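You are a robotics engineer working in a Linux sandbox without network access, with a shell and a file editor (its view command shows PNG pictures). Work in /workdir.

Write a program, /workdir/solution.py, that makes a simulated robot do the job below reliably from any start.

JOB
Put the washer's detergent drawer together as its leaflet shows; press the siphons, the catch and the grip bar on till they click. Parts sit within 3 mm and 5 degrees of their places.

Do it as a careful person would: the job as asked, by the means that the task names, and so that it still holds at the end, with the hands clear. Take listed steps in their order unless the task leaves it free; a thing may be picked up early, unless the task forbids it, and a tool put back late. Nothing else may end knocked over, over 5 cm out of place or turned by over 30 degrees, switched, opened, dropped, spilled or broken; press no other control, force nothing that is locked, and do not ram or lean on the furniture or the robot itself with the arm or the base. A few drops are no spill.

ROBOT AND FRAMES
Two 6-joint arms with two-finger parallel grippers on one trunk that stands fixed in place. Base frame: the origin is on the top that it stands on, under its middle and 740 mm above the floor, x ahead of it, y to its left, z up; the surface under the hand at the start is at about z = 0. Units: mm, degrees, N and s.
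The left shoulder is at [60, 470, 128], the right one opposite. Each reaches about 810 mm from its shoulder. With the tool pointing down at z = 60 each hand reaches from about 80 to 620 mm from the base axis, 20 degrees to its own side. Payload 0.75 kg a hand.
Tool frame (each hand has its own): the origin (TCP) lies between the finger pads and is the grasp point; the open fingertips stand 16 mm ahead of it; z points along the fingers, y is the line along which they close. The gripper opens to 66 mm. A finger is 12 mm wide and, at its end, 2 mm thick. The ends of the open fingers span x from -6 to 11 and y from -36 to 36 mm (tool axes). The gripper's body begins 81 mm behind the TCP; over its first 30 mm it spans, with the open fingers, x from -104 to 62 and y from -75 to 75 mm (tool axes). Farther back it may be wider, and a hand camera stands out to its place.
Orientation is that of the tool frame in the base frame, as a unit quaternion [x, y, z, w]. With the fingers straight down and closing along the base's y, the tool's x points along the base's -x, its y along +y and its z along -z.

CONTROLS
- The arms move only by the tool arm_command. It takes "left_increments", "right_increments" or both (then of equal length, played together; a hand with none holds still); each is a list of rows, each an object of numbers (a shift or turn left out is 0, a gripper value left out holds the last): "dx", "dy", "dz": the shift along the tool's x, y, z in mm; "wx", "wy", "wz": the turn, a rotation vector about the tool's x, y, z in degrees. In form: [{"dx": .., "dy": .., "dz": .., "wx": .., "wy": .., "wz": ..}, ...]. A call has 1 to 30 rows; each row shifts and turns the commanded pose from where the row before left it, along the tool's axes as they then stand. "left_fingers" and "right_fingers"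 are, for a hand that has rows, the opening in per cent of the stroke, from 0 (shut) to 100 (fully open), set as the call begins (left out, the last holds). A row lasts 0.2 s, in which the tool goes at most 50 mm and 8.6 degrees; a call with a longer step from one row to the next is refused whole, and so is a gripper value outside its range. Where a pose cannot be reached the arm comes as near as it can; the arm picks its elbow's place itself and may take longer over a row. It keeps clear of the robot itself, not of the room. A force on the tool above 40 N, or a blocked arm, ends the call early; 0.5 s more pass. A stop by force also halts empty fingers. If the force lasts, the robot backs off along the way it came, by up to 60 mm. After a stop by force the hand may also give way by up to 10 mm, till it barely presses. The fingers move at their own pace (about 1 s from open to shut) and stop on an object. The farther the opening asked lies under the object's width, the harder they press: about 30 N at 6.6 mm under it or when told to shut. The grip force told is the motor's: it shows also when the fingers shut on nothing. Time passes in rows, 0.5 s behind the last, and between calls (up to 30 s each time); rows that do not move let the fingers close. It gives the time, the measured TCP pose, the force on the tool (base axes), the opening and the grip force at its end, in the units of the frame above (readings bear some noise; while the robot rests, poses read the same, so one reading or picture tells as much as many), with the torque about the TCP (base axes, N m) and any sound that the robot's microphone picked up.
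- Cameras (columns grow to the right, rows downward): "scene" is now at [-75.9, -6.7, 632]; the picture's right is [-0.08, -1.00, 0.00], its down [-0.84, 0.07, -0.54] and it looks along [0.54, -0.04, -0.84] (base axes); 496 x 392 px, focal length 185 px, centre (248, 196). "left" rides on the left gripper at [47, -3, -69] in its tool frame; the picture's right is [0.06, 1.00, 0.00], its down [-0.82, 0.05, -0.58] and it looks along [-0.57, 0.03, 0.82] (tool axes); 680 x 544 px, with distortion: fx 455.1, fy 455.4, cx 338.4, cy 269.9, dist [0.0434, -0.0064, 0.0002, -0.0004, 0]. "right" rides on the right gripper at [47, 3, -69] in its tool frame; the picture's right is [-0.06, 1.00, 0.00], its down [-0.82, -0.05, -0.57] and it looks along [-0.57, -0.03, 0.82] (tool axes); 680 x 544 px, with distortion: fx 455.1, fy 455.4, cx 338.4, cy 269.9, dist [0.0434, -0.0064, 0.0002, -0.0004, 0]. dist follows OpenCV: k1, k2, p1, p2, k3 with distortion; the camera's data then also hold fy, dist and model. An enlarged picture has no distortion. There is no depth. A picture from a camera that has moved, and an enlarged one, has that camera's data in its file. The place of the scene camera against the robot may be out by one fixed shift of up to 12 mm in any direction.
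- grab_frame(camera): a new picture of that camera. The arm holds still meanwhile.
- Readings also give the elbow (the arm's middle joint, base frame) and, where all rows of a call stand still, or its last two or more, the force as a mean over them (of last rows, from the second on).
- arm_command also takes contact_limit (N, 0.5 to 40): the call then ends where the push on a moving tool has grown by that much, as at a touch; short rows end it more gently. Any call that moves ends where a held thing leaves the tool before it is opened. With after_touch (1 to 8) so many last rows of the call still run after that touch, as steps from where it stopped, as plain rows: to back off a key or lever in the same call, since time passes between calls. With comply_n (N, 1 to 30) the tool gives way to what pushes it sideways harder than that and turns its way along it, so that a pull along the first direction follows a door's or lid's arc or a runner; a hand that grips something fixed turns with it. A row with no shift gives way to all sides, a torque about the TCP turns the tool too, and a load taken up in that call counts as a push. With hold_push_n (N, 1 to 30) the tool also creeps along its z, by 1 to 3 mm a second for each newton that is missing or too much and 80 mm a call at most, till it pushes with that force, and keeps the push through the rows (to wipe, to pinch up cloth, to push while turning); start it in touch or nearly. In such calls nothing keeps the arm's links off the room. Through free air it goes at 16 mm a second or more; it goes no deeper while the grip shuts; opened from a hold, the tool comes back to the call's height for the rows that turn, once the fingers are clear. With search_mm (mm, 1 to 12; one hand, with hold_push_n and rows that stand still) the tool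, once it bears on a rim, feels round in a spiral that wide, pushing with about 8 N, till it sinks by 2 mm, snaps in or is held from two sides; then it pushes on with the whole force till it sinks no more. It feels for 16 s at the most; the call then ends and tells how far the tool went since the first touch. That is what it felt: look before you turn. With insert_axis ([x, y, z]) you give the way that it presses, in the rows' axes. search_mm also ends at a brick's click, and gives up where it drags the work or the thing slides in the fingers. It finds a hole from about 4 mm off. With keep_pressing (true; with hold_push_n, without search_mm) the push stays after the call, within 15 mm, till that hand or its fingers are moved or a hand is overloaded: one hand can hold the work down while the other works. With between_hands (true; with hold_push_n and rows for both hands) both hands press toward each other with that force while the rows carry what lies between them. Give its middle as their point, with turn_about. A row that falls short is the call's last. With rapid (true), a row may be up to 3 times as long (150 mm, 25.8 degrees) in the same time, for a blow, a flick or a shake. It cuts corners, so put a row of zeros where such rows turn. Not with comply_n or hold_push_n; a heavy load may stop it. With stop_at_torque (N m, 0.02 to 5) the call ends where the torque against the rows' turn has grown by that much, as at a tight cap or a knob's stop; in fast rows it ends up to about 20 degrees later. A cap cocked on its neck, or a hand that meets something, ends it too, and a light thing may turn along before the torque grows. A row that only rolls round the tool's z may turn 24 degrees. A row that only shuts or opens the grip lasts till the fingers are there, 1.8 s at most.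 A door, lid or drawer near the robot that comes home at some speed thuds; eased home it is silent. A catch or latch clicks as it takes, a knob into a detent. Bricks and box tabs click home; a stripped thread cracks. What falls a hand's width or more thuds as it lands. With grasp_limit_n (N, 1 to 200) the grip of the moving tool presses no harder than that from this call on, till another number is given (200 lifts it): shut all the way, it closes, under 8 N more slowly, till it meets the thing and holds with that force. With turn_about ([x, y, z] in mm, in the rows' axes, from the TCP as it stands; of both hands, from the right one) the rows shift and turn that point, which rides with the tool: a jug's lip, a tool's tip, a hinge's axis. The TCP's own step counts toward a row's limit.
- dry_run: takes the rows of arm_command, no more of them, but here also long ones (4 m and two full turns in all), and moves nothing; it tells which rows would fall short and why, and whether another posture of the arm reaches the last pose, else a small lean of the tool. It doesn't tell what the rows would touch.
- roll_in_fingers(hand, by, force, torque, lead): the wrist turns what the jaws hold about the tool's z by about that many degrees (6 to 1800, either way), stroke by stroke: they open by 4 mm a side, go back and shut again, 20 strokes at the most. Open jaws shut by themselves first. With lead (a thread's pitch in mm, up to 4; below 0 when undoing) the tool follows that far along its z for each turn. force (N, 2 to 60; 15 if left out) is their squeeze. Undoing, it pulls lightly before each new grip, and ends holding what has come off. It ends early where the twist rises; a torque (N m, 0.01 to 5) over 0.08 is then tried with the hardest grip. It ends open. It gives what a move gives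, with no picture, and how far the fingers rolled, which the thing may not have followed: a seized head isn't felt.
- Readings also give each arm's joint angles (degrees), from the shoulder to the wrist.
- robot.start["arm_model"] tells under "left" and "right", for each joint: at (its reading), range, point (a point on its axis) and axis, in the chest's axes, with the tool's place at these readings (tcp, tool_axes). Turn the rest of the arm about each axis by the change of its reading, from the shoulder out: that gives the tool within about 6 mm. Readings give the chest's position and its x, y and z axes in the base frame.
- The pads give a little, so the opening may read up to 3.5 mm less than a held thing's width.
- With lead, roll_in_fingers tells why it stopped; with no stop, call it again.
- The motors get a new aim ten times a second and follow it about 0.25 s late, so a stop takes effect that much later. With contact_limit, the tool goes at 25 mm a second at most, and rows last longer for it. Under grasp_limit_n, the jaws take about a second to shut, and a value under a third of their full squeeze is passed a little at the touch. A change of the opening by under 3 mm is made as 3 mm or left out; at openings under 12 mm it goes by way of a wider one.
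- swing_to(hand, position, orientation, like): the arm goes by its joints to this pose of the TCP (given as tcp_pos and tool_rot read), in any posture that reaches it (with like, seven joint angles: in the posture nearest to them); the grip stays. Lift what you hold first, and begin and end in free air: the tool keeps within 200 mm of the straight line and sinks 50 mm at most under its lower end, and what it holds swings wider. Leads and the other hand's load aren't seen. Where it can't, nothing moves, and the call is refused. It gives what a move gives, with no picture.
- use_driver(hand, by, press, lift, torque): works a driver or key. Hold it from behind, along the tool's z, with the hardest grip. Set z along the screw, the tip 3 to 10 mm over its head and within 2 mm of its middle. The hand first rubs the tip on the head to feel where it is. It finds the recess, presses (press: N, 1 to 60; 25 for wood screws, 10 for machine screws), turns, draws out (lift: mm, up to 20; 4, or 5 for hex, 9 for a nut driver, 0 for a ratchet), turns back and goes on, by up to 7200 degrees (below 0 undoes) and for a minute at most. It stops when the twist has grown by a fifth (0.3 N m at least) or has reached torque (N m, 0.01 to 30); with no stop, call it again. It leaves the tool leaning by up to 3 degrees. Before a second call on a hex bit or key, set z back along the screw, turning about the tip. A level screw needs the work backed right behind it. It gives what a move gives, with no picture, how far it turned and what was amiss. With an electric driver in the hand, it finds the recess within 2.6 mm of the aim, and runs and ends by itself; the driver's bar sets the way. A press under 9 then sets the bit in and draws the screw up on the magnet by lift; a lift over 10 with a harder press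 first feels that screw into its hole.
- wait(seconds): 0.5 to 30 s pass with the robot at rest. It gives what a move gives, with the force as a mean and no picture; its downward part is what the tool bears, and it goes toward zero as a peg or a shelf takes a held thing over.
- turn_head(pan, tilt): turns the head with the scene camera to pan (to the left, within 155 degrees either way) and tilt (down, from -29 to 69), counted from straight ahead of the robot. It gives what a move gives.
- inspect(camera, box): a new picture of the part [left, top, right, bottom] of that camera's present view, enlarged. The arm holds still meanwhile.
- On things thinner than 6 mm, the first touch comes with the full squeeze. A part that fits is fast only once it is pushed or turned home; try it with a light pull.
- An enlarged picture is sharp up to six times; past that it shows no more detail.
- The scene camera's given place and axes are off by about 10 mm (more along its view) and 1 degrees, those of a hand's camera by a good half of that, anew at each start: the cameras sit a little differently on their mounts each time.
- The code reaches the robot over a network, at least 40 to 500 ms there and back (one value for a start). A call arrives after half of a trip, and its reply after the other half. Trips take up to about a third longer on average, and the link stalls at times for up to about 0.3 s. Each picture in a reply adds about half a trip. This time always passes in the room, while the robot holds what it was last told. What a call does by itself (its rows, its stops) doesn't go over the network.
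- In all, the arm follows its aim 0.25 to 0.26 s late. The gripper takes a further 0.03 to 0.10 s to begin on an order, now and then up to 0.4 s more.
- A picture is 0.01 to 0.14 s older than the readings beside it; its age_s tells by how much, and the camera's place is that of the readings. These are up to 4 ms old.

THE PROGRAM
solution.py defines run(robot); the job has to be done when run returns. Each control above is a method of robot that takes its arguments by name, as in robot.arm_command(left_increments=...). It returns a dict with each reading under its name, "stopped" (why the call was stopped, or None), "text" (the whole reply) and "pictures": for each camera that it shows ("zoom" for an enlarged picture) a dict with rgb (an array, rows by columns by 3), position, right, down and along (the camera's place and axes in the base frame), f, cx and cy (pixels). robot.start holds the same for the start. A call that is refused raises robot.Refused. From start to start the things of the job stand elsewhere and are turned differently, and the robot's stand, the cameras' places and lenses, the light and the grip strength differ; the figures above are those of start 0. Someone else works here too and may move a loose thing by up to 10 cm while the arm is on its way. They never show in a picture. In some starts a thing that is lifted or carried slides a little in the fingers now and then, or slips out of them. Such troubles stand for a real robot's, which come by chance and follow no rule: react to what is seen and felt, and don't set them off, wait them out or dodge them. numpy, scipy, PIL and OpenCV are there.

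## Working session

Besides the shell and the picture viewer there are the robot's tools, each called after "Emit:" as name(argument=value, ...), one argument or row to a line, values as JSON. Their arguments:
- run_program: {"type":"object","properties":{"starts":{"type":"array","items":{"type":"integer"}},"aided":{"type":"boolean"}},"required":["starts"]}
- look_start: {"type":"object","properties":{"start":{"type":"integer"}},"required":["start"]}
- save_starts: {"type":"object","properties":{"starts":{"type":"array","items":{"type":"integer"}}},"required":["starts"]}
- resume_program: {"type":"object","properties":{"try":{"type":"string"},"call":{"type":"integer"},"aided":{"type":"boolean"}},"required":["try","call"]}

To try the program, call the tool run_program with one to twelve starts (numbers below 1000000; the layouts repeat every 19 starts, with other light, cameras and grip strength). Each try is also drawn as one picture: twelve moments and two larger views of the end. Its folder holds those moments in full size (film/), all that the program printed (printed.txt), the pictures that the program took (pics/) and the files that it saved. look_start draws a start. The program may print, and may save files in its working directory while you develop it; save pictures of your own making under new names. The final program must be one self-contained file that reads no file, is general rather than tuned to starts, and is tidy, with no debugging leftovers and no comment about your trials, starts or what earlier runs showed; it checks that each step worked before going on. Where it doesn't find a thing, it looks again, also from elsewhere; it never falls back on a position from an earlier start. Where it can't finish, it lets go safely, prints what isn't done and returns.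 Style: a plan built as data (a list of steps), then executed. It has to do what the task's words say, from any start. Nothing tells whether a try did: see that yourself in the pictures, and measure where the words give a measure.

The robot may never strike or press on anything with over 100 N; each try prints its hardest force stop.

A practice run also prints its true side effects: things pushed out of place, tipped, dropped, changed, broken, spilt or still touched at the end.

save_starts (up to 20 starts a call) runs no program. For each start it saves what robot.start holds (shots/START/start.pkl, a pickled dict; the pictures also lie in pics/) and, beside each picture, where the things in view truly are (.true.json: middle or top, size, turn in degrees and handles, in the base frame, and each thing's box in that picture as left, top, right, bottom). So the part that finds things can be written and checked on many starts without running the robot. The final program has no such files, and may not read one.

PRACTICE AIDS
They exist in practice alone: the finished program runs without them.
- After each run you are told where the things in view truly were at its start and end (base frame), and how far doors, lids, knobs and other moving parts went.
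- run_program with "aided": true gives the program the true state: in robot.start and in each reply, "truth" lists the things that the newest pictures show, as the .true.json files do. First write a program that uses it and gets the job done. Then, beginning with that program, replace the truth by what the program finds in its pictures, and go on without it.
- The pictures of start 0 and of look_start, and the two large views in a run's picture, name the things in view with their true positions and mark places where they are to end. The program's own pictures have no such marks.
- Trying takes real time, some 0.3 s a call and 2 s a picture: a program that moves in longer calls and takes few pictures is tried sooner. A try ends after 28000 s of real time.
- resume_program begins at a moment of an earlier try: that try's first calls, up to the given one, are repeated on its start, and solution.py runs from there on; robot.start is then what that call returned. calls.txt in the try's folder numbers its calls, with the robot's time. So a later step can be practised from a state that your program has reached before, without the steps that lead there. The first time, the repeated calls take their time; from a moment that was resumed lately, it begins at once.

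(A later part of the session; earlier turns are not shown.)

```bash
cd /workdir && cat dev/d_arm.py dev/e_arm.py
```

```text
# ---------------------------------------------------------------- the robot's build

JOINT_LOW = np.array([-70.0, -60, 7, -170, 13, -170])
JOINT_HIGH = np.array([125.0, 66, 155, 170, 121, 170])
UPPER_ARM, FOREARM, HAND, CROOK = float(np.hypot(300, 60)), 300.0, 200.0, float(np.degrees(np.arctan2(60, 300)))
SIDES = {"left": -1, "right": 1}
TIP, PADS = np.array([3.0, 0.0, 16.0]), np.array([3.0, 0.0, 8.0])


def finger_corners(gap, side):
    """The eight corners of a finger in the tool frame: its tip first, then its root."""
    inner = gap / 2 + 0.15
    tip = [(x, y, z) for x, z in ((-1.95, 16.25), (7.95, 15.75)) for y in (inner, inner + 1.4)]
    root = [(x, y, -44) for x in (-22.1, 21.7) for y in (inner + 5.5, inner + 24.9)]
    return np.array(tip + root) * [1, side, 1]


def block(x, y, z):
    return np.array(list(itertools.product(x, y, z)), float)


def hand_pieces(gap):
    """The hand as convex pieces in the tool frame: the fingers, their roots, rail, motor, bracket, camera."""
    pieces = [finger_corners(gap, side) for side in (-1, 1)]
    pieces += [block((-25, 25), (side * (gap / 2 + 5.5), side * (gap / 2 + 27)), (-82, -44)) for side in (-1, 1)]
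    pieces += [block((-30, 30), (-75, 75), (-112, -81)), block((-32, 32), (-30, 30), (-225, -112))]
    for outline_, half in ((((-103, -90), (-118, -122), (-79, -140), (-30, -135), (-30, -112), (-62, -105)), 24),
                           (((52, -70), (63, -87), (49, -97), (30, -92), (38, -79)), 12)):
        pieces.append(np.array([(x, y, z) for x, z in outline_ for y in (-half, half)], float))
    return pieces


def shoulder(hand):
    return np.array([60.0, -470.0 * SIDES[hand], 128.0])


def links(hand, joints):
    """The tool's pose, and a point on each joint's axis and its direction."""
    side = SIDES[hand]
    base = rot_z(side * joints[0])
    forearm = base @ rot_y(joints[1] + joints[2])
    rolled = forearm @ rot_z(side * joints[3])
    tool = rolled @ rot_y(joints[4]) @ rot_z(side * joints[5])
    elbow = shoulder(hand) + UPPER_ARM * (base @ rot_y(joints[1] + CROOK))[:, 2]
    wrist = elbow + FOREARM * forearm[:, 2]
    points = np.array([shoulder(hand), shoulder(hand), elbow, wrist, wrist, wrist])
    axes = np.array([side * UP, base[:, 1], base[:, 1], side * forearm[:, 2], rolled[:, 1], side * tool[:, 2]])
    return frame(wrist + HAND * tool[:, 2], tool), points, axes


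def forward(hand, joints):
    return links(hand, joints)[0]


def jacobian(hand, joints, point=None):
    """Shift of a point on the tool (mm) and turn (degrees) for a degree of each joint."""
    pose, points, axes = links(hand, joints)
    point = pose[:3, 3] if point is None else point
    return np.r_[np.radians(np.cross(axes, point - points)).T, axes.T]


def inverse(hand, poses):
    """For a pose or an array of them: the joint angles with the elbow up, and the reach left to spare."""
    side = SIDES[hand]
    x, y, z = np.moveaxis(poses[..., :3, 3] - HAND * poses[..., :3, 2] - shoulder(hand), -1, 0)
    span = np.sqrt(x ** 2 + y ** 2 + z ** 2)
    spare, span = UPPER_ARM + FOREARM - span, np.clip(span, 20, UPPER_ARM + FOREARM - 0.01)
    heading, lean = np.arctan2(y, x), np.arctan2(np.hypot(x, y), z)
    upper = lean - np.arccos((UPPER_ARM ** 2 + span ** 2 - FOREARM ** 2) / (2 * UPPER_ARM * span))
    lower = lean + np.arccos((FOREARM ** 2 + span ** 2 - UPPER_ARM ** 2) / (2 * FOREARM * span))
    east, north, up = np.moveaxis(poses[..., :3, :3], (-2, -1), (0, 1))
    out, across = np.cos(heading) * east + np.sin(heading) * north, np.cos(heading) * north - np.sin(heading) * east
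    under, along = np.cos(lower) * out - np.sin(lower) * up, np.sin(lower) * out + np.cos(lower) * up
    joints = [side * heading, upper, lower - upper, side * np.arctan2(across[2], under[2]),
              np.arccos(np.clip(along[2], -1, 1)), side * np.arctan2(along[1], -along[0])]
    return np.degrees(np.stack(joints, -1)) + [0, -CROOK, CROOK, 0, 0, 0], spare


def tool_pose(reply, hand):
    return frame(reply[hand + "_tcp_pos"], Rotation.from_quat(reply[hand + "_tool_rot"]).as_matrix())


def camera_pose(picture):
    left, _, right = np.linalg.svd(np.stack([picture["right"], picture["down"], picture["along"]], 1))
    return frame(picture["position"], left @ right)


def finger_outline(gap):
    """The edges of both fingers that stand out in the hand's own camera."""
    fingers = [finger_corners(gap, side) for side in SIGNS]
    edges = [line(corners[a], corners[b]) for corners in fingers for a, b in ((0, 4), (0, 2), (3, 7))]
    return Shape([box(1, 1, (-300, -299))], marks=edges)


def find_mount(pictures, told, gap):
    """The camera's true pose in the tool frame, from the dark fingers in pictures with different
    backgrounds, and how well the pictures bear it out."""
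    mean = np.mean([picture["rgb"] for picture in pictures], 0, np.float32)
    mean /= mean.mean()
    light = ramp(mean.max(2), 0.6, 0.9)
    fingers, view = Thing("fingers", finger_outline(gap), pose=np.eye(4)), View(pictures[0], told, [], 1)
    points, tangents = (np.concatenate(part)[::2] for part in zip(*fingers.shape.marks))
    outward = points - [finger_corners(gap, side).mean(0) for side in np.sign(points[:, 1])]
    normals = view.normals(fingers.pose, np.stack([points, tangents, outward], 1))[1]
    shifts = block(*(np.arange(-span, span + 1, 1.5) for span in (21, 21, 36))) @ told[:3, :3].T
    pixels, soft = view.project(points - shifts[:, None])[0], cv2.blur(light, (13, 13))
    inside, outside = (soft[tuple(np.clip(pixels + 7 * side * normals, 0, view.size - 1).astype(int).T[::-1])].T
                       for side in SIGNS)
    shown = view.inside(pixels, 8)
    pose = shifted(told, shifts[(((outside - inside) * shown).sum(1) / (shown.sum(1) + 10)).argmax()])
    for rgb, reaches in ((150 * cv2.merge([light] * 3), (14, 10, 8)), (110 * mean, (8, 6, 4, 3))):
        view = View(dict(pictures[0], rgb=rgb), pose, [], 1)
        score, pose = fit([(view, fingers)], {view: (told, doubt(8, 0.5))}, [], reaches).score(view), view.pose
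    return pose, score


# ---------------------------------------------------------------- moving an arm

STROKE = 66.0
ROW_KEYS = ("dx", "dy", "dz", "wx", "wy", "wz")
DEAD_BAND = np.array([0.11, 0.85, 0.32, 0.08, 0.14, 0.08])
SAG = np.array([0.0, -1.15, -0.35, 0.0, 0.0, 0.0])
STICKINESS = np.array([0.3, 7.0, 1.2, 0.3, 0.3, 0.1])
STIFFNESS = np.array([1.4, 4.6, 4.3, 0.9, 1.6, 0.35])  # N m a degree
PUSHES = (9, 16, 22, 27, 31, 35, 39)
# How far an arm may differ from its readings: the joints' zeros, the stand's place, the hand's seat.
BUILD_DOUBT = np.r_[1.5, 1.5, 1, 3, 2, 3, 20, 20, 4, 0.7, 0.7, 3, 1.5, 1.5, 1.5, 0.6, 0.6, 0.6]
ARM_SCATTER = doubt(0.9, 0.16)


class Setback(Exception):
    """Something didn't go as planned; the step is taken up afresh."""


@cache
def hand_cloud(gap):
    """Points over the hand in the tool frame, dense at the fingertips, and the radius each stands for."""
    weights = np.array([(a, b, 40 - a - b) for a in range(41) for b in range(41 - a)]) / 40
    points = np.concatenate([(weights @ piece[ConvexHull(piece).simplices]).reshape(-1, 3)
                             for piece in hand_pieces(gap)])
    size = np.select([points[:, 2] > 0, points[:, 2] > -44], [2.0, 4.5], 14.0)
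    keep = np.unique(np.c_[np.floor(points / size[:, None]), size], axis=0, return_index=True)[1]
    return points[keep], 0.6 * (size[keep] - 1.5)


def between_pads(hold, like):
    """A part's pose in the tool frame, slid and swivelled between the pads to be as near as can be to another."""
    return nudged(hold, twist_between(hold, like, PADS) * [1, 0, 1, 0, 1, 0], PADS)


class Arm:
    """One arm. It learns from its camera how its true pose differs from its readings. What it holds, its load,
    has the pose `hold` in the true tool frame, and `grip` in the tool frame as the joints tell it."""

    def __init__(self, robot, hand):
        self.robot, self.hand, self.mate = robot, hand, None
        self.lens = robot.start["pictures"][hand]
        self.told_mount = inv(tool_pose(robot.start, hand)) @ camera_pose(self.lens)
        self.mount, self.stand, self.balance = self.told_mount, np.eye(4), np.ones(3)
        self.errors, self.covariance, self.fixes = np.zeros(18), np.diag(BUILD_DOUBT ** 2), []
        self.load = self.hold = self.grip = self.held_gap = None
        self.clicked = False
        self.read(robot.start)
        self.aim, self.lag = self.joints, SAG
        self.home = inverse(hand, frame([260, -420 * SIDES[hand], 260], rot_y(180)))[0]

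    def read(self, reply):
        self.joints = np.delete(np.array(reply[self.hand + "_joint angles"], float), 2)
        self.joints = self.joints_at(tool_pose(reply, self.hand))
        self.gap, self.force = float(reply[self.hand + "_finger_gap"]), reply[self.hand + "_wrist_force"]
        self.clicked |= any(word in str(reply.get("heard")) for word in ("snap", "click"))
        if self.load:
            self.load.pose = self.tool() @ self.grip

    def note_grip(self, view):
        """Takes in the load's pose, as measured along with this view of the arm's own camera."""
        self.hold = between_pads(self.hold, self.mount @ inv(view.pose) @ self.load.pose)
        self.grip = inv(self.tool()) @ self.load.pose

    def joints_at(self, told):
        """The joint angles, near the present ones, at which the tool reads this pose."""
        joints = self.joints
        for _ in range(2):
            rates = jacobian(self.hand, joints)
            miss = twist_between(forward(self.hand, joints), told)
            joints = joints + np.linalg.solve(rates.T @ rates + 1e-3 * np.eye(6), rates.T @ miss)
        return joints

    def build(self, errors):
        """The stand's pose in the world, the joints' zeros and the tool's pose on the wrist."""
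        return nudged(self.stand, errors[6:12]), errors[:6], frame(errors[12:15], rot(errors[15:]))

    def tool(self, joints=None, errors=None):
        stand, zeros, seat = self.build(self.errors if errors is None else errors)
        return stand @ forward(self.hand, (self.joints if joints is None else joints) + zeros) @ seat

    def reach(self, poses, spare):
        """The joint angles for an array of tool poses, and which of these the arm can take with ease."""
        stand, zeros, seat = self.build(self.errors)
        joints, left = inverse(self.hand, inv(stand) @ poses @ inv(seat))
        joints = joints - zeros
        return joints, ((joints > JOINT_LOW) & (joints < JOINT_HIGH)).all(-1) & (left >= spare)

    def solve(self, pose, spare=15):
        joints, able = self.reach(pose, spare)
        return joints if able else None

    def cloud(self, joints, gap):
        """World points over the hand and the links, and the radius each stands for."""
        stand, zeros, _ = self.build(self.errors)
        points, radii = hand_cloud(round(gap))
        root, elbow, wrist = links(self.hand, joints + zeros)[1][1:4]
        bones = np.r_[np.linspace(0.4 * root + 0.6 * elbow, elbow, 6), np.linspace(elbow, wrist, 14)]
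        return np.r_[apply(self.tool(joints), points), apply(stand, bones)], np.r_[radii, [48] * len(bones)]

    def hulls(self, joints):
        """The hand, the upper arm and the forearm as convex pieces in the world."""
        stand, zeros, _ = self.build(self.errors)
        bones = apply(stand, links(self.hand, joints + zeros)[1][1:4])
        cube = block(*[(-32, 32)] * 3)
        return [apply(self.tool(joints), piece) for piece in hand_pieces(self.gap)] + [
            np.r_[start + cube, end + cube] for start, end in zip(bones, bones[1:])]

    def sensitivity(self, joints):
        """How the camera's pose changes with each of the errors."""
        camera = self.tool(joints) @ self.mount
        return np.stack([twist_between(camera, self.tool(joints, self.errors + step) @ self.mount) / 0.1
                         for step in 0.1 * np.eye(18)], 1)

    def camera_doubt(self, joints):
        rates = self.sensitivity(joints)
        return rates @ self.covariance @ rates.T + ARM_SCATTER

    def learn(self, joints, camera, covariance):
        """Takes in that the camera was seen to stand there, and refits the errors to all such fixes."""
        self.fixes.append((joints, camera, np.linalg.inv(covariance + ARM_SCATTER), self.sensitivity(joints)))
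        for _ in range(3):
            matrix = np.diag(BUILD_DOUBT ** -2)
            vector = -matrix @ self.errors
            for joints, camera, weight, rates in self.fixes:
                miss = twist_between(self.tool(joints) @ self.mount, camera)
                weight = weight / (1 + miss @ weight @ miss / 30) if len(self.fixes) > 2 else weight
                matrix = matrix + rates.T @ weight @ rates
                vector = vector + rates.T @ weight @ miss
            self.errors = self.errors + np.linalg.solve(matrix, vector)
        self.covariance = np.linalg.inv(matrix)

    def send(self, aims, **options):
        """Commands these joint angles, one to a row. Returns why the arm didn't get there, or None."""
        rows = []
        while len(rows) < len(aims):
            step = inv(forward(self.hand, ([self.aim] + aims)[len(rows)])) @ forward(self.hand, aims[len(rows)])
            if norm(step[:3, 3]) > 48 or norm(rotvec(step)) > 8.3:
                aims.insert(len(rows), (([self.aim] + aims)[len(rows)] + aims[len(rows)]) / 2)
            else:
                rows.append(dict(zip(ROW_KEYS, map(float, [*step[:3, 3], *rotvec(step)]))))
        for first in range(0, len(rows), 30):
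            reply = self.robot.arm_command(**{self.hand + "_increments": rows[first:first + 30]}, **options)
            for arm in (self, self.mate):
                arm.read(reply)
            self.aim = aims[first:first + 30][-1]
            if reply["stopped"] or "out of reach" in reply["text"] or np.abs(self.aim - self.joints).max() > 12:
                self.resume()
                return reply["stopped"] or "short of its aim"
        return None

    def play(self, aims):
        trouble = self.send(aims + aims[-1:] * min(2, -len(aims) % 30))
        if self.load and self.gap < 0.4 * self.held_gap:
            part, self.load = self.load, None
            raise Setback(f"the {part.name} has slipped out of the fingers")
        if trouble:
            raise Setback(f"the {self.hand} arm was {trouble}")

    def follow(self, path, trust=0.45):
        """Goes along a path of joint angles, aiming far enough ahead to overcome the joints' friction."""
        aims, slack, last = [], np.zeros(6), self.joints
        for joints in path:
            slack, last = np.clip(slack + (joints - last) / 0.3, -1, 1), joints
            aims.append(joints + self.lag + DEAD_BAND * slack)
        self.play(aims)
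        self.lag = np.clip(self.lag + trust * np.clip(path[-1] - self.joints, -1.5, 1.5), SAG - 2.5, SAG + 2.5)

    def travel(self, goal):
        """Goes straight by its joints, gently at both ends."""
        start = self.joints
        poses = [forward(self.hand, joints) for joints in np.linspace(start, goal, 7)]
        steps = np.array([twist_between(*pair) for pair in zip(poses, poses[1:])])
        rows = np.maximum(np.linalg.norm(steps[:, :3], axis=1) / 30, np.linalg.norm(steps[:, 3:], axis=1) / 5.3).sum()
        rows *= 1.3 if self.load else 1.0
        stops = np.linspace(start, goal, 2 + int(rows / 26))
        for first, last in zip(stops, stops[1:]):
            self.follow([first + share * (last - first) for share in eased(rows / (len(stops) - 1) + 1)], trust=0.3)

    def line(self, goal, pace):
        """The joint angles along a straight way of the tool, about `pace` mm to a row."""
        start = self.tool()
        twist = twist_between(start, goal)
        path = [self.solve(blend(start, goal, share), 2)
                for share in eased(max(norm(twist[:3]), 4 * norm(twist[3:])) / pace)]
        if any(joints is None for joints in path):
            raise Setback(f"the way is out of the {self.hand} arm's reach")
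        return path

    def glide(self, goal, pace=10.0, trust=0.3):
        self.follow(self.line(goal, pace), trust=trust)

    def fine_step(self, points, shifts):
        """The small change of the joints that shifts these points of the tool so, sparing the sticky joints."""
        stand, zeros, _ = self.build(self.errors)
        tool = self.tool()
        rates = [jacobian(self.hand, self.joints + zeros, point) for point in apply(inv(stand) @ tool, points)]
        rows = np.concatenate([stand[:3, :3] @ rate[:3] * [[1], [1], [0.6]] for rate in rates]) / np.sqrt(len(points))
        wanted = (shifts * np.array([1, 1, 0.6]) + 0 * points).ravel() / np.sqrt(len(points))
        matrix = rows.T @ rows + 0.2 * rates[0][3:].T @ rates[0][3:] + np.diag(STICKINESS ** 2)
        return np.linalg.solve(matrix, rows.T @ wanted)

    def settle(self, goal, points, across=0.8, down=2.0, tries=4):
        """Corrects the pose in free air till these points of the tool are that near their places."""
        for _ in range(tries):
            miss = apply(goal, points) - apply(self.tool(), points)
            aside, turn = np.linalg.norm(miss[:, :2], axis=1).max(), norm(rotvec(inv(goal) @ self.tool()))
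            if aside > 3 or np.abs(miss[:, 2]).max() > 4 or turn > 1.2:
                self.glide(goal)
            elif aside > across or np.abs(miss[:, 2]).max() > down:
                self.follow([self.joints + self.fine_step(points, miss)])
            else:
                break

    def wiggle(self, aside, onward, points, sway):
        """Moves the aim by one small motion of the tool at once and by another one evenly, while these
        points of the tool sway by the given x and y, a pair to a row."""
        tool = self.tool()
        here, start, end = self.reach(np.array([tool, aside @ tool, onward @ aside @ tool]), 0)[0]
        sway = sway @ np.array([self.fine_step(points, shift) for shift in (X, Y)])
        self.play([self.aim + (start - here) * min(1, row / 3) + (end - start) * row / len(sway) + step
                   for row, step in enumerate(sway, 1)])

    def press(self, point):
        """Aims ever farther past a point of the tool, so that the soft joints press it straight down,
        till there is a click; then lets up."""
        start, last = self.aim, 0
        per_newton = -np.degrees(jacobian(self.hand, self.joints, apply(inv(self.stand), point))[2]) / 1000 / STIFFNESS
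        for push in PUSHES:
            heard = self.clicked
            if self.send([start + per_newton * force for force in np.linspace(last, push, 5)[[1, 2, 3, 4, 4, 4]]]):
                return
            note("push", n=push, force=self.force, at=self.load.middle, gap=self.gap)
            last = push
            if heard or self.clicked and push > 20 or norm(self.force) > 36:
                break
        self.play([start + per_newton * force for force in np.linspace(last, 0, 7)])

    def relax(self):
        """Takes the aim back to where the arm stands, so that it neither presses nor springs."""
        self.follow([self.joints], 0)

    def resume(self):
        """Gives the arm an absolute aim where it stands, so that further steps start from a known pose."""
        self.aim, aim = self.joints, self.joints + self.lag
        pose = forward(self.hand, aim)
        with suppress(self.robot.Refused):
            self.read(self.robot.swing_to(
                hand=self.hand, position=pose[:3, 3].tolist(), like=np.insert(aim, 2, 0).tolist(),
                orientation=Rotation.from_matrix(pose[:3, :3]).as_quat().tolist()))
            self.aim = aim

    def set_gap(self, gap, rows=6):
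        self.send([self.aim] * rows, **{self.hand + "_fingers": float(np.clip(100 * gap / STROKE, 0, 100))})


def eased(count):
    """Shares of a way, from row to row, with a gentle start and end."""
    shares = np.linspace(0, 1, int(np.ceil(max(count, 0.5))) + 1)[1:]
    return shares ** 2 * (3 - 2 * shares)


def swaying(radius, rows, turns=(3.1, 4.2)):
    """Shifts along x and y, from row to row, that sweep a small square and die down."""
    row = np.arange(1, rows + 1)[:, None]
    return radius * np.minimum(np.minimum(row / 2, (rows - row) / 3), 1) * np.sin(2 * np.pi * row * turns / 26)
```

```bash
cd /workdir && cat dev/f_parts.py dev/h_grasp.py dev/b_models.py
```

```text
# ---------------------------------------------------------------- the parts and how to find them

# A grasp with this penalty or more is too weak to fit a part by; it only serves to set the part down anew.
REGRASP_ONLY = 5.0
# How far a fitted part may be off its seat, and the thickness of the walls, whose two edges look alike.
PLAY, WALL = doubt((0.7, 0.5, 0.2), (0.4, 0.4, 0.6)), 3.0


@dataclass(eq=False)
class Part(Thing):
    """A part to be fitted. `ups` are the directions in it that can point up while it rests, `stands` those
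    with which it may be set down, `turns` the turns about its z that leave it alike, and `grasps` the
    ways to hold it: the tool's pose in it, the width held and a penalty."""
    ups: list = field(default_factory=list)
    stands: list = field(default_factory=list)
    turns: tuple = (0, 180)
    grasps: list = field(default_factory=list)
    tried: list = field(default_factory=list)
    sightings: list = field(default_factory=list)
    score: float = 0.0
    last_seen: tuple = (0, 0, 0)
    on_body: np.ndarray = None
    clicked: bool = False

    def lose(self):
        self.pose, self.score, self.sightings = None, 0.0, []


def pinches(point, closing, width, leans, aheads=(6,), penalty=0.0, unleaned=-UP):
    """Grasps round a point that lies `ahead` of the TCP, the fingers leaning about the closing axis."""
    grasps = []
    for lean, flip, ahead in itertools.product(leans, SIGNS, aheads):
        along = rot(closing * lean) @ unleaned
        axes = np.stack([np.cross(closing * flip, along), closing * flip, along], 1)
        grasps.append((frame(point - axes @ [TIP[0], 0, ahead], axes), width, penalty + 0.25 * (ahead - aheads[0])))
    return grasps


def leaning(angle):
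    return rot_y(angle) @ UP


def make_parts():
    gentle, steep = range(-40, 41, 10), range(-60, 61, 10)
    parts = [Part("long divider", long_divider_shape(), "grey", ups=[UP, X, -X], turns=(0,),
                  grasps=pinches([0, 0, 38], X, 3, gentle))]
    for name, colour in (("liquid flap", "yellow"), ("short divider", "grey")):
        parts.append(Part(name, plate_shape(), colour, ups=[UP, Y],
                          grasps=pinches([0, 0, 52], Y, 3, steep) + pinches([0, 0, 56], X, 24, steep, (10,), 4)))
    for use, colour, length in (("softener", "blue", 80), ("bleach", "green", 60)):
        parts.append(Part(use + " cup", cup_shape(length), colour, ups=[UP, X, -UP], stands=[UP, X],
                          grasps=pinches([0, length / 2 - 1.5, 51], Y, 3, steep)))
        parts.append(Part(use + " siphon", siphon_shape(), colour, ups=[leaning(80), leaning(110), UP, -UP],
                          stands=[leaning(80)], turns=tuple(range(0, 360, 15)),
                          grasps=pinches([0, 0, 46], Y, 16, range(0, 101, 10), (10, 13))
                          + pinches([0, 0, 22], Y, 17, range(70, 181, 22), (9,), 1)))
    parts.append(Part("release catch", catch_shape(), "orange", ups=[X, Y, UP, -UP], stands=[X, Y, UP],
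                      grasps=pinches([0, 0, 18.6], Y, 32, range(0, 101, 10), (8, 11, 14, 17))
                      + pinches([0, 0, 18.6], X, 18, range(0, 101, 10), (8, 11), 0.5)
                      + pinches([0, 0, 16], Y, 32, range(120, 181, 15), (10, 13), 1)
                      + pinches([0, 0, 6], Y, 23, range(90, 181, 15), (11, 14), 1)
                      + pinches([0, 0, 12], UP, 24, range(0, 151, 30), (11, 14, 17), 1.5, X)))
    grasps, face_up = pinches([0, 0, 60], Y, 14, gentle, (10, 12)), unit(Y - 0.19 * UP)
    for side in SIGNS:
        grasps += pinches([47.25 * side, -13.7, 33], X, 9.5, (45, 60, 75, 90), (11, 13), REGRASP_ONLY)
        for way in SIGNS:
            grasps += pinches([30 * side, -1.2 * way, 72.5], X, 6, way * np.array([40, 50, 62, 75]), (13,), REGRASP_ONLY + 1)
    parts.append(Part("front panel", panel_shape(), "white", ups=[UP, -Y, face_up, Y], stands=[UP, -Y, face_up],
                      turns=(0,), grasps=grasps))
    parts.append(Part("grip bar", bar_shape(), "brown", ups=[UP], stands=[UP], grasps=[
        grasp for x in (0, -14, 14, -28, 28) for grasp in pinches([x, 0, 9.5], Y, 16, gentle, (10, 12, 14), abs(x) / 4.5)]))
    return {part.name: part for part in parts}


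def ground_height(points):
    x, y = points[..., 0], points[..., 1]
    on_board = (x > BOARD_X[0]) & (x < BOARD_X[1]) & (y > BOARD_Y[0]) & (y < BOARD_Y[1])
    on_mat = (np.abs(x) < 85) & (y > -150) & (y < 175)
    return np.where(on_mat, MAT_TOP, np.where(on_board, BOARD_TOP, 0.0))


def resting(shape, up, yaw, spot):
    """The pose of a shape that rests with that direction up and its middle over a spot, tilted if one
    end of it lies on the board's edge."""
    tip = unit(np.cross(up, UP)) if abs(up[2]) < 0.99 else X
    axes = rot_z(yaw) @ rot(tip * angle_between(up, UP))
    point = np.r_[spot[:2], 0] - axes @ shape.middle
    point[2] = ground_height(np.asarray(spot)) - (shape.corners @ axes[2]).min()
    points = apply(frame(point, axes), shape.skin(6))
    depths = ground_height(points) - points[:, 2]
    if depths.max() < 3:
        return frame(point, axes)
    inward = -np.sign(spot[1]) * Y if BOARD_X[0] < spot[0] < BOARD_X[1] else -np.sign(spot[0]) * X
    pivot = min(points[points[:, 2] < points[:, 2].min() + 1], key=lambda foot: foot @ inward)
    slope = min(0.3, (depths / np.maximum((points - pivot) @ inward, 1)).max())
    return nudged(frame(point, axes), np.r_[0, 0, 0, np.degrees(slope) * np.cross(inward, UP)], pivot)


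def colour_masks(view, part, known):
    """Where the picture shows the part's colour, and where it can't tell whether the part is there."""
    blind = view.robot_mask() | view.off_table
    for thing in known:
        if thing is not part and thing.colour in ("any", *(GREYS if part.colour in GREYS else [part.colour])):
            blind |= cv2.dilate(view.silhouette(thing.shape, thing.pose), np.ones((7, 7)))
    mask = (view.tint(part.colour) > 0.5).astype(np.uint8) & (1 - blind)
    return cv2.morphologyEx(mask, cv2.MORPH_OPEN, np.ones((3, 3))), blind


def overlap(view, part, mask, blind):
    """How well the part's silhouette agrees with the patch of its colour, from 0 to 1."""
    own = view.silhouette(part.shape, part.pose)
    whole = own.sum() + 1.0
    around = cv2.dilate(own, np.ones((2 + int(np.sqrt(whole) / 2),) * 2))
    return (own & mask).sum() / max(((own | around & mask) & (1 - blind)).sum(), 0.6 * whole)


def explained(view, part, known):
    """The share of the edges seen inside the part's silhouette that it or a rack accounts for."""
    inner = cv2.erode(view.silhouette(part.shape, part.pose) & (1 - view.robot_mask()), np.ones((7, 7)))
    drawn = np.zeros_like(inner)
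    for thing in [part] + [thing for thing in known if thing.name == "board" and part.name in RACKS]:
        pixels = view.project(apply(thing.pose, view.samples(thing, known, 2, 4000)[:, 0]))[0].round().astype(int)
        drawn[np.clip(pixels[:, 1], 0, view.size[1] - 1), np.clip(pixels[:, 0], 0, view.size[0] - 1)] = 1
    seen, slack = view.contrast * inner, 0.02 * inner.sum() + 1
    return ((seen * cv2.dilate(drawn, np.ones((5, 5)))).sum() + slack) / (seen.sum() + slack)


def guesses(view, part, mask, blind):
    """Resting poses whose silhouettes match a patch of the part's colour, the best first."""
    found, stride = [], 6 if part.shape.radius > 70 else 10
    _, _, stats, centres = cv2.connectedComponentsWithStats(mask)
    for (left, top, width, height, area), centre in zip(stats[1:], centres[1:]):
        spot = view.ground(centre, 25)
        size = view.f * part.shape.radius / norm(spot - view.middle)
        if area < 0.12 * size ** 2 or not all(low < value < high for value, (low, high) in zip(spot, WORK_AREA)):
            continue
        scale, half = 30 / size, 42
        corner = np.array([left, top]) - 1.7 * size
        cut = (int((width + 3.4 * size) * scale), int((height + 3.4 * size) * scale))
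        shrink = np.c_[np.eye(2) * scale, (0.5 - corner) * scale - 0.5]
        seen, clear = (cv2.warpAffine(layer.astype(np.float32), shrink, cut) for layer in (mask, 1 - blind))
        for rank, up in enumerate(part.ups):
            for yaw in range(0, 180 if abs(up[2]) > 0.99 and len(part.turns) > 1 else 360, stride):
                level = apply(resting(part.shape, up, yaw, spot), part.shape.middle)[2]
                pose = resting(part.shape, up, yaw, view.ground(centre, level))
                own = view.silhouette(part.shape, pose, scale, centre - half / scale, (2 * half, 2 * half))
                band = cv2.dilate(own, np.ones((11, 11))) - own
                both, shown, beside = (cv2.matchTemplate(layer, template.astype(np.float32), cv2.TM_CCORR)
                                       for layer, template in ((seen, own), (clear, own), (seen, band)))
                score = both / (np.maximum(shown, 0.7 * own.sum()) + beside + 1)
                cell = np.unravel_index(score.argmax(), score.shape)
                pixel = corner + (np.array(cell[::-1]) + half) / scale
                found.append((score[cell], rank, resting(part.shape, up, yaw, view.ground(pixel, level))))
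    return sorted(found, key=lambda guess: 0.02 * guess[1] - guess[0])


def alike(part, first, second, shift, turn):
    """Whether two poses of a part differ by no more than that, its symmetry allowed for."""
    near = norm(apply(first, part.shape.middle) - apply(second, part.shape.middle)) <= shift
    return near and norm(rotvec(inv(first) @ nearest_twin(part, second, first))) <= turn


def nearest_twin(part, pose, like):
    """Of the poses in which the part looks the same as in this one, the one nearest to another."""
    if len(part.turns) > 2:
        spin = np.cross(like[:3, 2], pose[:3, 2])
        return frame(pose[:3, 3], rot(unit(spin) * angle_between(like[:3, 2], pose[:3, 2])) @ like[:3, :3])
    twins = [pose @ frame(axes=rot_z(turn)) for turn in part.turns]
    return max(twins, key=lambda twin: np.trace(twin[:3, :3].T @ like[:3, :3]))


def refine(views, part, known, covariance, reach=5.0):
    """Fits a part to pictures from up to `reach` mm off. The last picture's camera is the one trusted."""
    priors = {part: (part.pose, covariance), **{view: (view.pose, ARM_SCATTER) for view in views[:-1]}}
    reach = np.clip(reach * views[-1].f / norm(part.middle - views[-1].middle), 6, 20)
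    result = fit([(view, part) for view in views], priors, known, (reach, 0.7 * reach, 0.5 * reach, 5, 4, 3, 2.5))
    for view in views[:-1]:
        view.pose = priors[view][0]
    return result


def best_fit(views, part, known, starts, prior, hops=()):
    """Fits a part to pictures from each of these poses, and then from the best find shifted by each hop.
    Leaves it in the best pose and returns its score."""
    best = 0.0, starts[0]
    for start, hop in [(start, None) for start in starts] + [(None, hop) for hop in hops]:
        part.pose = start if hop is None else shifted(best[1], hop)
        result = fit([(view, part) for view in views], {part: prior}, known, (10, 8, 6, 4, 3, 2.5))
        best = max(best, (result.score(part), part.pose), key=lambda entry: entry[0])
    score, part.pose = best
    return score


def fit_seated(views, part, known, seat):
    """Fits a part that is taken to sit in this seat, within its play, and returns its score."""
    return best_fit(views, part, known, [shifted(seat, x * seat[:3, 0]) for x in (0, -1.2, 1.2)], (seat, PLAY))


def judge(views, part, known, masks):
    """Fits a loose part to pictures, from where it is taken to be, and tells how well they bear it out.
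    In the drawer, which hides much of it, only its edges count."""
    result = refine(views, part, known, doubt((8, 8, 3), (5, 5, 12)))
    edges = min(result.score(view) for view in views)
    body = next(thing for thing in known if thing.name == "drawer body")
    if body.shape.bounds.distance(apply(inv(body.pose), [part.middle]))[0] < 30:
        return edges + 0.06
    looks = max(0.4 * overlap(view, part, *masks[view]) + 0.2 * explained(view, part, known) for view in views)
    return looks + 0.4 * edges


def search(views, part, known, expected=False):
    """Looks for a loose part in the last of these pictures, and where it is expected, and checks each
    find against all of them. Returns the best score and pose."""
    masks = {view: colour_masks(view, part, known) for view in views}
    before, best, tried = part.pose, (0.0, None), []
    for likeness, rank, pose in [(1, 0, before)] * expected + guesses(views[-1], part, *masks[views[-1]]):
        if len(tried) == 10 or likeness < max(0.45, 0.8 * best[0]):
            break
        if expected and best[0] > 0.5 and not alike(part, pose, before, 40, 180):
            continue
        if not any(alike(part, pose, other, 6, 22) for other in tried):
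            tried.append(pose)
            part.pose = pose
            score = judge(views, part, known, masks) - 0.005 * rank
            best = max(best, (score, part.pose), key=lambda entry: entry[0])
    part.pose = before
    return best


# ---------------------------------------------------------------- choosing grasps

STANDOFF, LIFT, RISE, REGRASP_COST = 60.0, 45.0, 28.0, 5.0
SPOTS = [(x, side * y) for x in (-120, -60, 0, 60) for y in (215, 280, 345, 490) for side in SIGNS]
SPOTS += [(-240, y) for y in range(-200, 201, 100)]


@dataclass
class Access:
    """How an arm takes or leaves a part: the part's pose, the tool's pose in it, the fingers' opening,
    how cramped the hand is there, and whether the pose is the part's seat."""
    arm: Arm
    pose: np.ndarray
    grasp: np.ndarray
    width: float
    opening: float = 0.0
    tightness: float = np.inf
    final: bool = False

    @property
    def tool(self):
        return self.pose @ self.grasp


def backed(tool, distance):
    return tool @ frame([0, 0, -distance])


def hand_room(tool, gap, things):
    points, radii = hand_cloud(round(gap))
    return clearance(apply(tool, points), radii, things, 10.0)


def strain(arm, tools, rise):
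    """How awkward each of these tool poses is for the arm; infinite if it can't come, stay and go."""
    joints, able = arm.reach(tools, 20)
    above, able_above = arm.reach(shifted(tools, rise * UP), 10)
    able &= able_above & arm.reach(backed(tools, STANDOFF), 10)[1]
    elbow = 0.5 * (joints[..., 2] + above[..., 2])
    cost = (2 * (1 + tools[..., 2, 2]) + 2.5 * ramp(elbow, 70, 35) + ramp(joints[..., 4], 35, 14)
            + ramp(abs(joints[..., 5]), 130, 170) + ramp(abs(joints[..., 3]), 60, 120))
    return np.where(able & (tools[..., 2, 2] < -0.45), cost, np.inf)


class Planner:
    """Finds a grasp that takes a part to its seat, or the first of a few with stops to regrasp between."""

    def __init__(self, bench, part, slack):
        """The fingertips may brush the ground as if it lay lower by `slack`."""
        self.bench, self.part, self.slack = bench, part, slack
        self.others = [thing for thing in bench.things if thing not in (part, bench.board)]
        self.others += [Thing("", thing.shape, pose=frame(-slack * UP)) for thing in (bench.board, bench.table)]
        self.grasps, itself = [], [Thing("", part.shape, pose=np.eye(4))]
        for grasp, width, penalty in part.grasps:
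            rooms = [hand_room(grasp @ frame(off), width + 1.5, itself) for off in ((0, 0, 0), (2, 0, 2), (-2, 0, 2))]
            if rooms[0] > -1:
                self.grasps.append((grasp, width, penalty + 1.2 * (min(rooms) < -1)))
        self.twins = np.array([frame(axes=rot_z(turn)) for turn in part.turns])
        self.poses, self.costs, self.checked = [], [], {}

    def add(self, pose, rise=LIFT):
        """Adds a pose of the part, with a hopeful cost for each arm, grasp and twin of the pose."""
        tools = pose @ self.twins @ np.array([grasp for grasp, _, _ in self.grasps])[:, None]
        corners = np.array([np.concatenate(hand_pieces(width + 9)) for _, width, _ in self.grasps])
        lowest = (tools[..., 2, :3] @ corners.transpose(0, 2, 1)).min(-1) + tools[..., 2, 3]
        penalty = np.array([[penalty] for _, _, penalty in self.grasps])
        usable = lowest > apply(pose, self.part.shape.corners)[:, 2].min() - 2 - self.slack
        penalty = np.where(usable & ((penalty < REGRASP_ONLY) | (len(self.poses) != 1)), penalty, np.inf)
        penalty += [[0.8 * sum(np.allclose(grasp, other) for other in self.part.tried)] for grasp, _, _ in self.grasps]
        self.poses.append(pose)
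        self.costs.append(np.concatenate([strain(arm, tools, rise) + penalty for arm in self.bench.arms]))

    def access(self, index, hold, twin):
        """The access with the widest opening that has room; its tightness is infinite if none has."""
        grasp, width, _ = self.grasps[hold % len(self.grasps)]
        arm = self.bench.arms[hold // len(self.grasps)]
        way = Access(arm, self.poses[index] @ self.twins[twin], grasp, width, final=index == 1)
        things, shut = self.others + [Thing("", self.part.shape, pose=way.pose)], hand_room(way.tool, width, self.others)
        for wider in (22, 14, 9) if shut > 0.9 else ():
            way.opening = min(max(width + wider, 13), STROKE)
            rooms = list(itertools.takewhile(lambda room: room > min(2, wider / 10), (
                hand_room(backed(way.tool, back), way.opening, things) for back in (0, 12, 30))))
            if len(rooms) == 3:
                spare = min(hand_room(backed(way.tool, STANDOFF), STROKE, things),
                            hand_room(shifted(way.tool, 20 * UP), width, self.others))
                if spare > 3:
                    way.tightness = (22 - wider) / 10 + 1.5 * ramp(min(shut, *rooms), 4, 1) + 2 * ramp(spare, 10, 3)
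                break
        return way

    def free(self, pose):
        """Whether the ground is level and clear all round the part in this pose."""
        points = apply(pose, self.part.shape.bounds.skin(10)) * [1, 1, 0]
        points = np.concatenate([points + 14 * side for side in (X, -X, Y, -Y)])
        ground = ground_height(points)
        return np.ptp(ground) == 0 and clearance(points + (ground[0] + 6.5) * UP, 0 * ground, self.others) > 4

    def stops(self):
        """Poses in which the part could be set down: near its way, and between the arms."""
        part, found = self.part, []
        near = sorted(SPOTS, key=lambda spot: sum(norm(spot - pose[:2, 3]) for pose in self.poses))
        for up in part.stands:
            for yaw in range(0, 180 if up[2] > 0.99 and len(part.turns) > 1 else 360, 30):
                for spots, count in ((near, 3), (sorted(SPOTS, key=lambda spot: abs(spot[1])), 1)):
                    found += itertools.islice(filter(self.free, (resting(part.shape, up, yaw, s) for s in spots)), count)
        return found

    def cheapest(self):
        """The cheapest chain of (pose, hold, twin) from the first pose to the second, as far as is known."""
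        costs = np.array([cost.min(1) for cost in self.costs])
        ahead = [costs[1]]
        for _ in range(2 * (len(costs) > 2)):
            ahead.append((costs + (costs + ahead[-1]).min(1, keepdims=True)).min(0) + REGRASP_COST)
        totals = [(costs[0] + later).min() for later in ahead]
        level, index, chain = int(np.argmin(totals)), 0, []
        for level in range(level, -1, -1):
            hold = int((costs[index] + ahead[level]).argmin())
            after = int((costs[:, hold] + (costs + ahead[level - 1]).min(1)).argmin()) if level else 1
            chain += [(place, hold, int(self.costs[place][hold].argmin())) for place in (index, after)]
            index = after
        return min(totals), chain

    def plan(self, seat, rise):
        """Returns the access to take the part by and the one to leave it by, or None."""
        self.add(self.part.pose)
        self.add(seat, rise)
        while True:
            total, chain = self.cheapest()
            unchecked = [link for link in chain if link not in self.checked]
            if total > 2 * REGRASP_COST and len(self.poses) == 2 and (stops := self.stops()):
                for stop in stops:
                    self.add(stop)
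            elif total == np.inf:
                return None
            elif unchecked:
                index, hold, twin = link = unchecked[0]
                self.checked[link] = self.access(*link)
                self.costs[index][hold, twin] += self.checked[link].tightness
            else:
                return self.checked[chain[0]], self.checked[chain[1]]


def choose_grasp(bench, part, seat, rise):
    for slack in (0, 2.5, 5):
        if ways := Planner(bench, part, slack).plan(seat, rise):
            return ways
    raise Setback(f"no grasp takes the {part.name} to its place")
# ---------------------------------------------------------------- the parts
# A part's z points up and its x and y lie along the body's once it is fitted.

SIGNS = (-1, 1)
BOARD_TOP, MAT_TOP = 9.0, 11.0
BOARD_X, BOARD_Y = (-178, 158), (-400, 420)
RACKS = {"long divider": (-134.5, 0), "liquid flap": (-70, 310), "short divider": (-130, 310)}


def body_shape():
    """The drawer body: x across it, y along it toward the front panel, z up from its underside."""
    boxes = [box(132, 260, (0.5, 4), 0.6)]
    for side in SIGNS:
        boxes += [box((62.9 * side, 66 * side), 260, (4, 52), 0.6),
                  box(125.8, (126.9 * side, 130 * side), (4, 52), 0.6),
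                  box((38 * side, 42 * side), (130, 134), (0.5, 50), 0.9),
                  box((38 * side, 47.9 * side), (134, 137), (0.5, 50), 0.9)]
        boxes += [box((5 + 1.95 * way, 5 + 5.05 * way), (120.7 * side, 126.9 * side), (4, 48), 0.9) for way in SIGNS]
        boxes += [box((-62.9, -56.7), (y + 1.95 * side, y + 5.05 * side), (4, 48), 0.9) for y in (-45, 45)]
    boxes += [box((14, 56), (y - 1.5, y + 1.5), (4, 16), 0.9) for y in (110, 26, 20, -44)]
    boxes += [box((28, 42), (-97, -73), (4, 36), 0.9), box((32, 38), (-93, -77), (36, 48), 0.9)]
    strokes = [edge for y in (-84.8, -3.2, 3.2) for edge in outline((-37.5, -22), (y - 1.6, y + 1.6), 4.2)]
    return Shape(boxes, marks=strokes)


def board_shape():
    """The board with its mat, racks and pegs, from the table's top under the middle of the drawer."""
    boxes = [box(BOARD_X, BOARD_Y, (0, BOARD_TOP), 1.0), box(170, (-150, 175), (BOARD_TOP, MAT_TOP), 0.3)]
    for side, end in itertools.product(SIGNS, SIGNS):
        for (x, y), half in zip(RACKS.values(), (95, 20, 20)):
            boxes.append(box((x + 2 * side, x + 10 * side), (y + end * half - 5, y + end * half + 5), (9, 23), 0.8))
    boxes += [box((45, 75), (241.5 + 8 * side, 241.5 + 16 * side), (9, 21), 0.8) for side in SIGNS]
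    return Shape(boxes, [rod(4.4, (9, 23), x, -325, 1.0) for x in (-5, 85)], spacing=2.0)


def long_divider_shape():
    ribs = [box((-7.6, -1.5), (y + 1.95 * side, y + 5.05 * side), (0, 44), 0.9) for y in (-45, 45) for side in SIGNS]
    return Shape([box(3, 253, (0, 48), 0.6)] + ribs)


def plate_shape():
    return Shape([box(65.1, 3, (0, 48), 0.6), box(24, 3, (48, 62), 0.6)], spacing=0.7)


def cup_shape(length):
    boxes, half = [box(54, length, (0, 3), 0.6)], length / 2
    for side in SIGNS:
        end = ((half - 3) * side, half * side)
        boxes += [box((24 * side, 27 * side), length, (3, 42), 0.6), box(48, end, (3, 42), 0.6),
                  box(24, end, (42, 60), 0.6)]
    return Shape(boxes, [rod(8, (3, 6)), rod(5, (6, 38), chamfer=0.9)])


def siphon_shape():
    return Shape(rods=[rod(8.5, (0, 32)), rod(14, (32, 35)), rod(8, (35, 53), chamfer=1.6)],
                 marks=[ring(5.3, -0.01)], spacing=0.8)


def catch_shape():
    return Shape([box(13, 23, (0, 13), 0.7), box(18, 32, (13, 24.3), 0.7)],
                 marks=outline((-3.7, 3.7), (-8.5, 8.5), -0.01), spacing=0.5)


def panel_shape():
    boxes = [box(152, 14, (0, 66), 2.5)]
    for side in SIGNS:
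        boxes += [box((48.5 * side, 52 * side), (-11, -7), (0, 50), 0.6),
                  box((42.5 * side, 52 * side), (-14, -11), (0, 50), 0.6)]
    return Shape(boxes, [rod(3, (66, 74), 30 * side, 0, 1.0) for side in SIGNS])


def bar_shape():
    marks = outline((-45.01, 45.01), (-8.01, 8.01), 9.2) + [ring(3.4, -0.01, 30 * side) for side in SIGNS]
    return Shape([box(90, 16, (0, 9), 0.1), box(90, 16, (9, 15), 1.6)], marks=marks, spacing=0.7)
```

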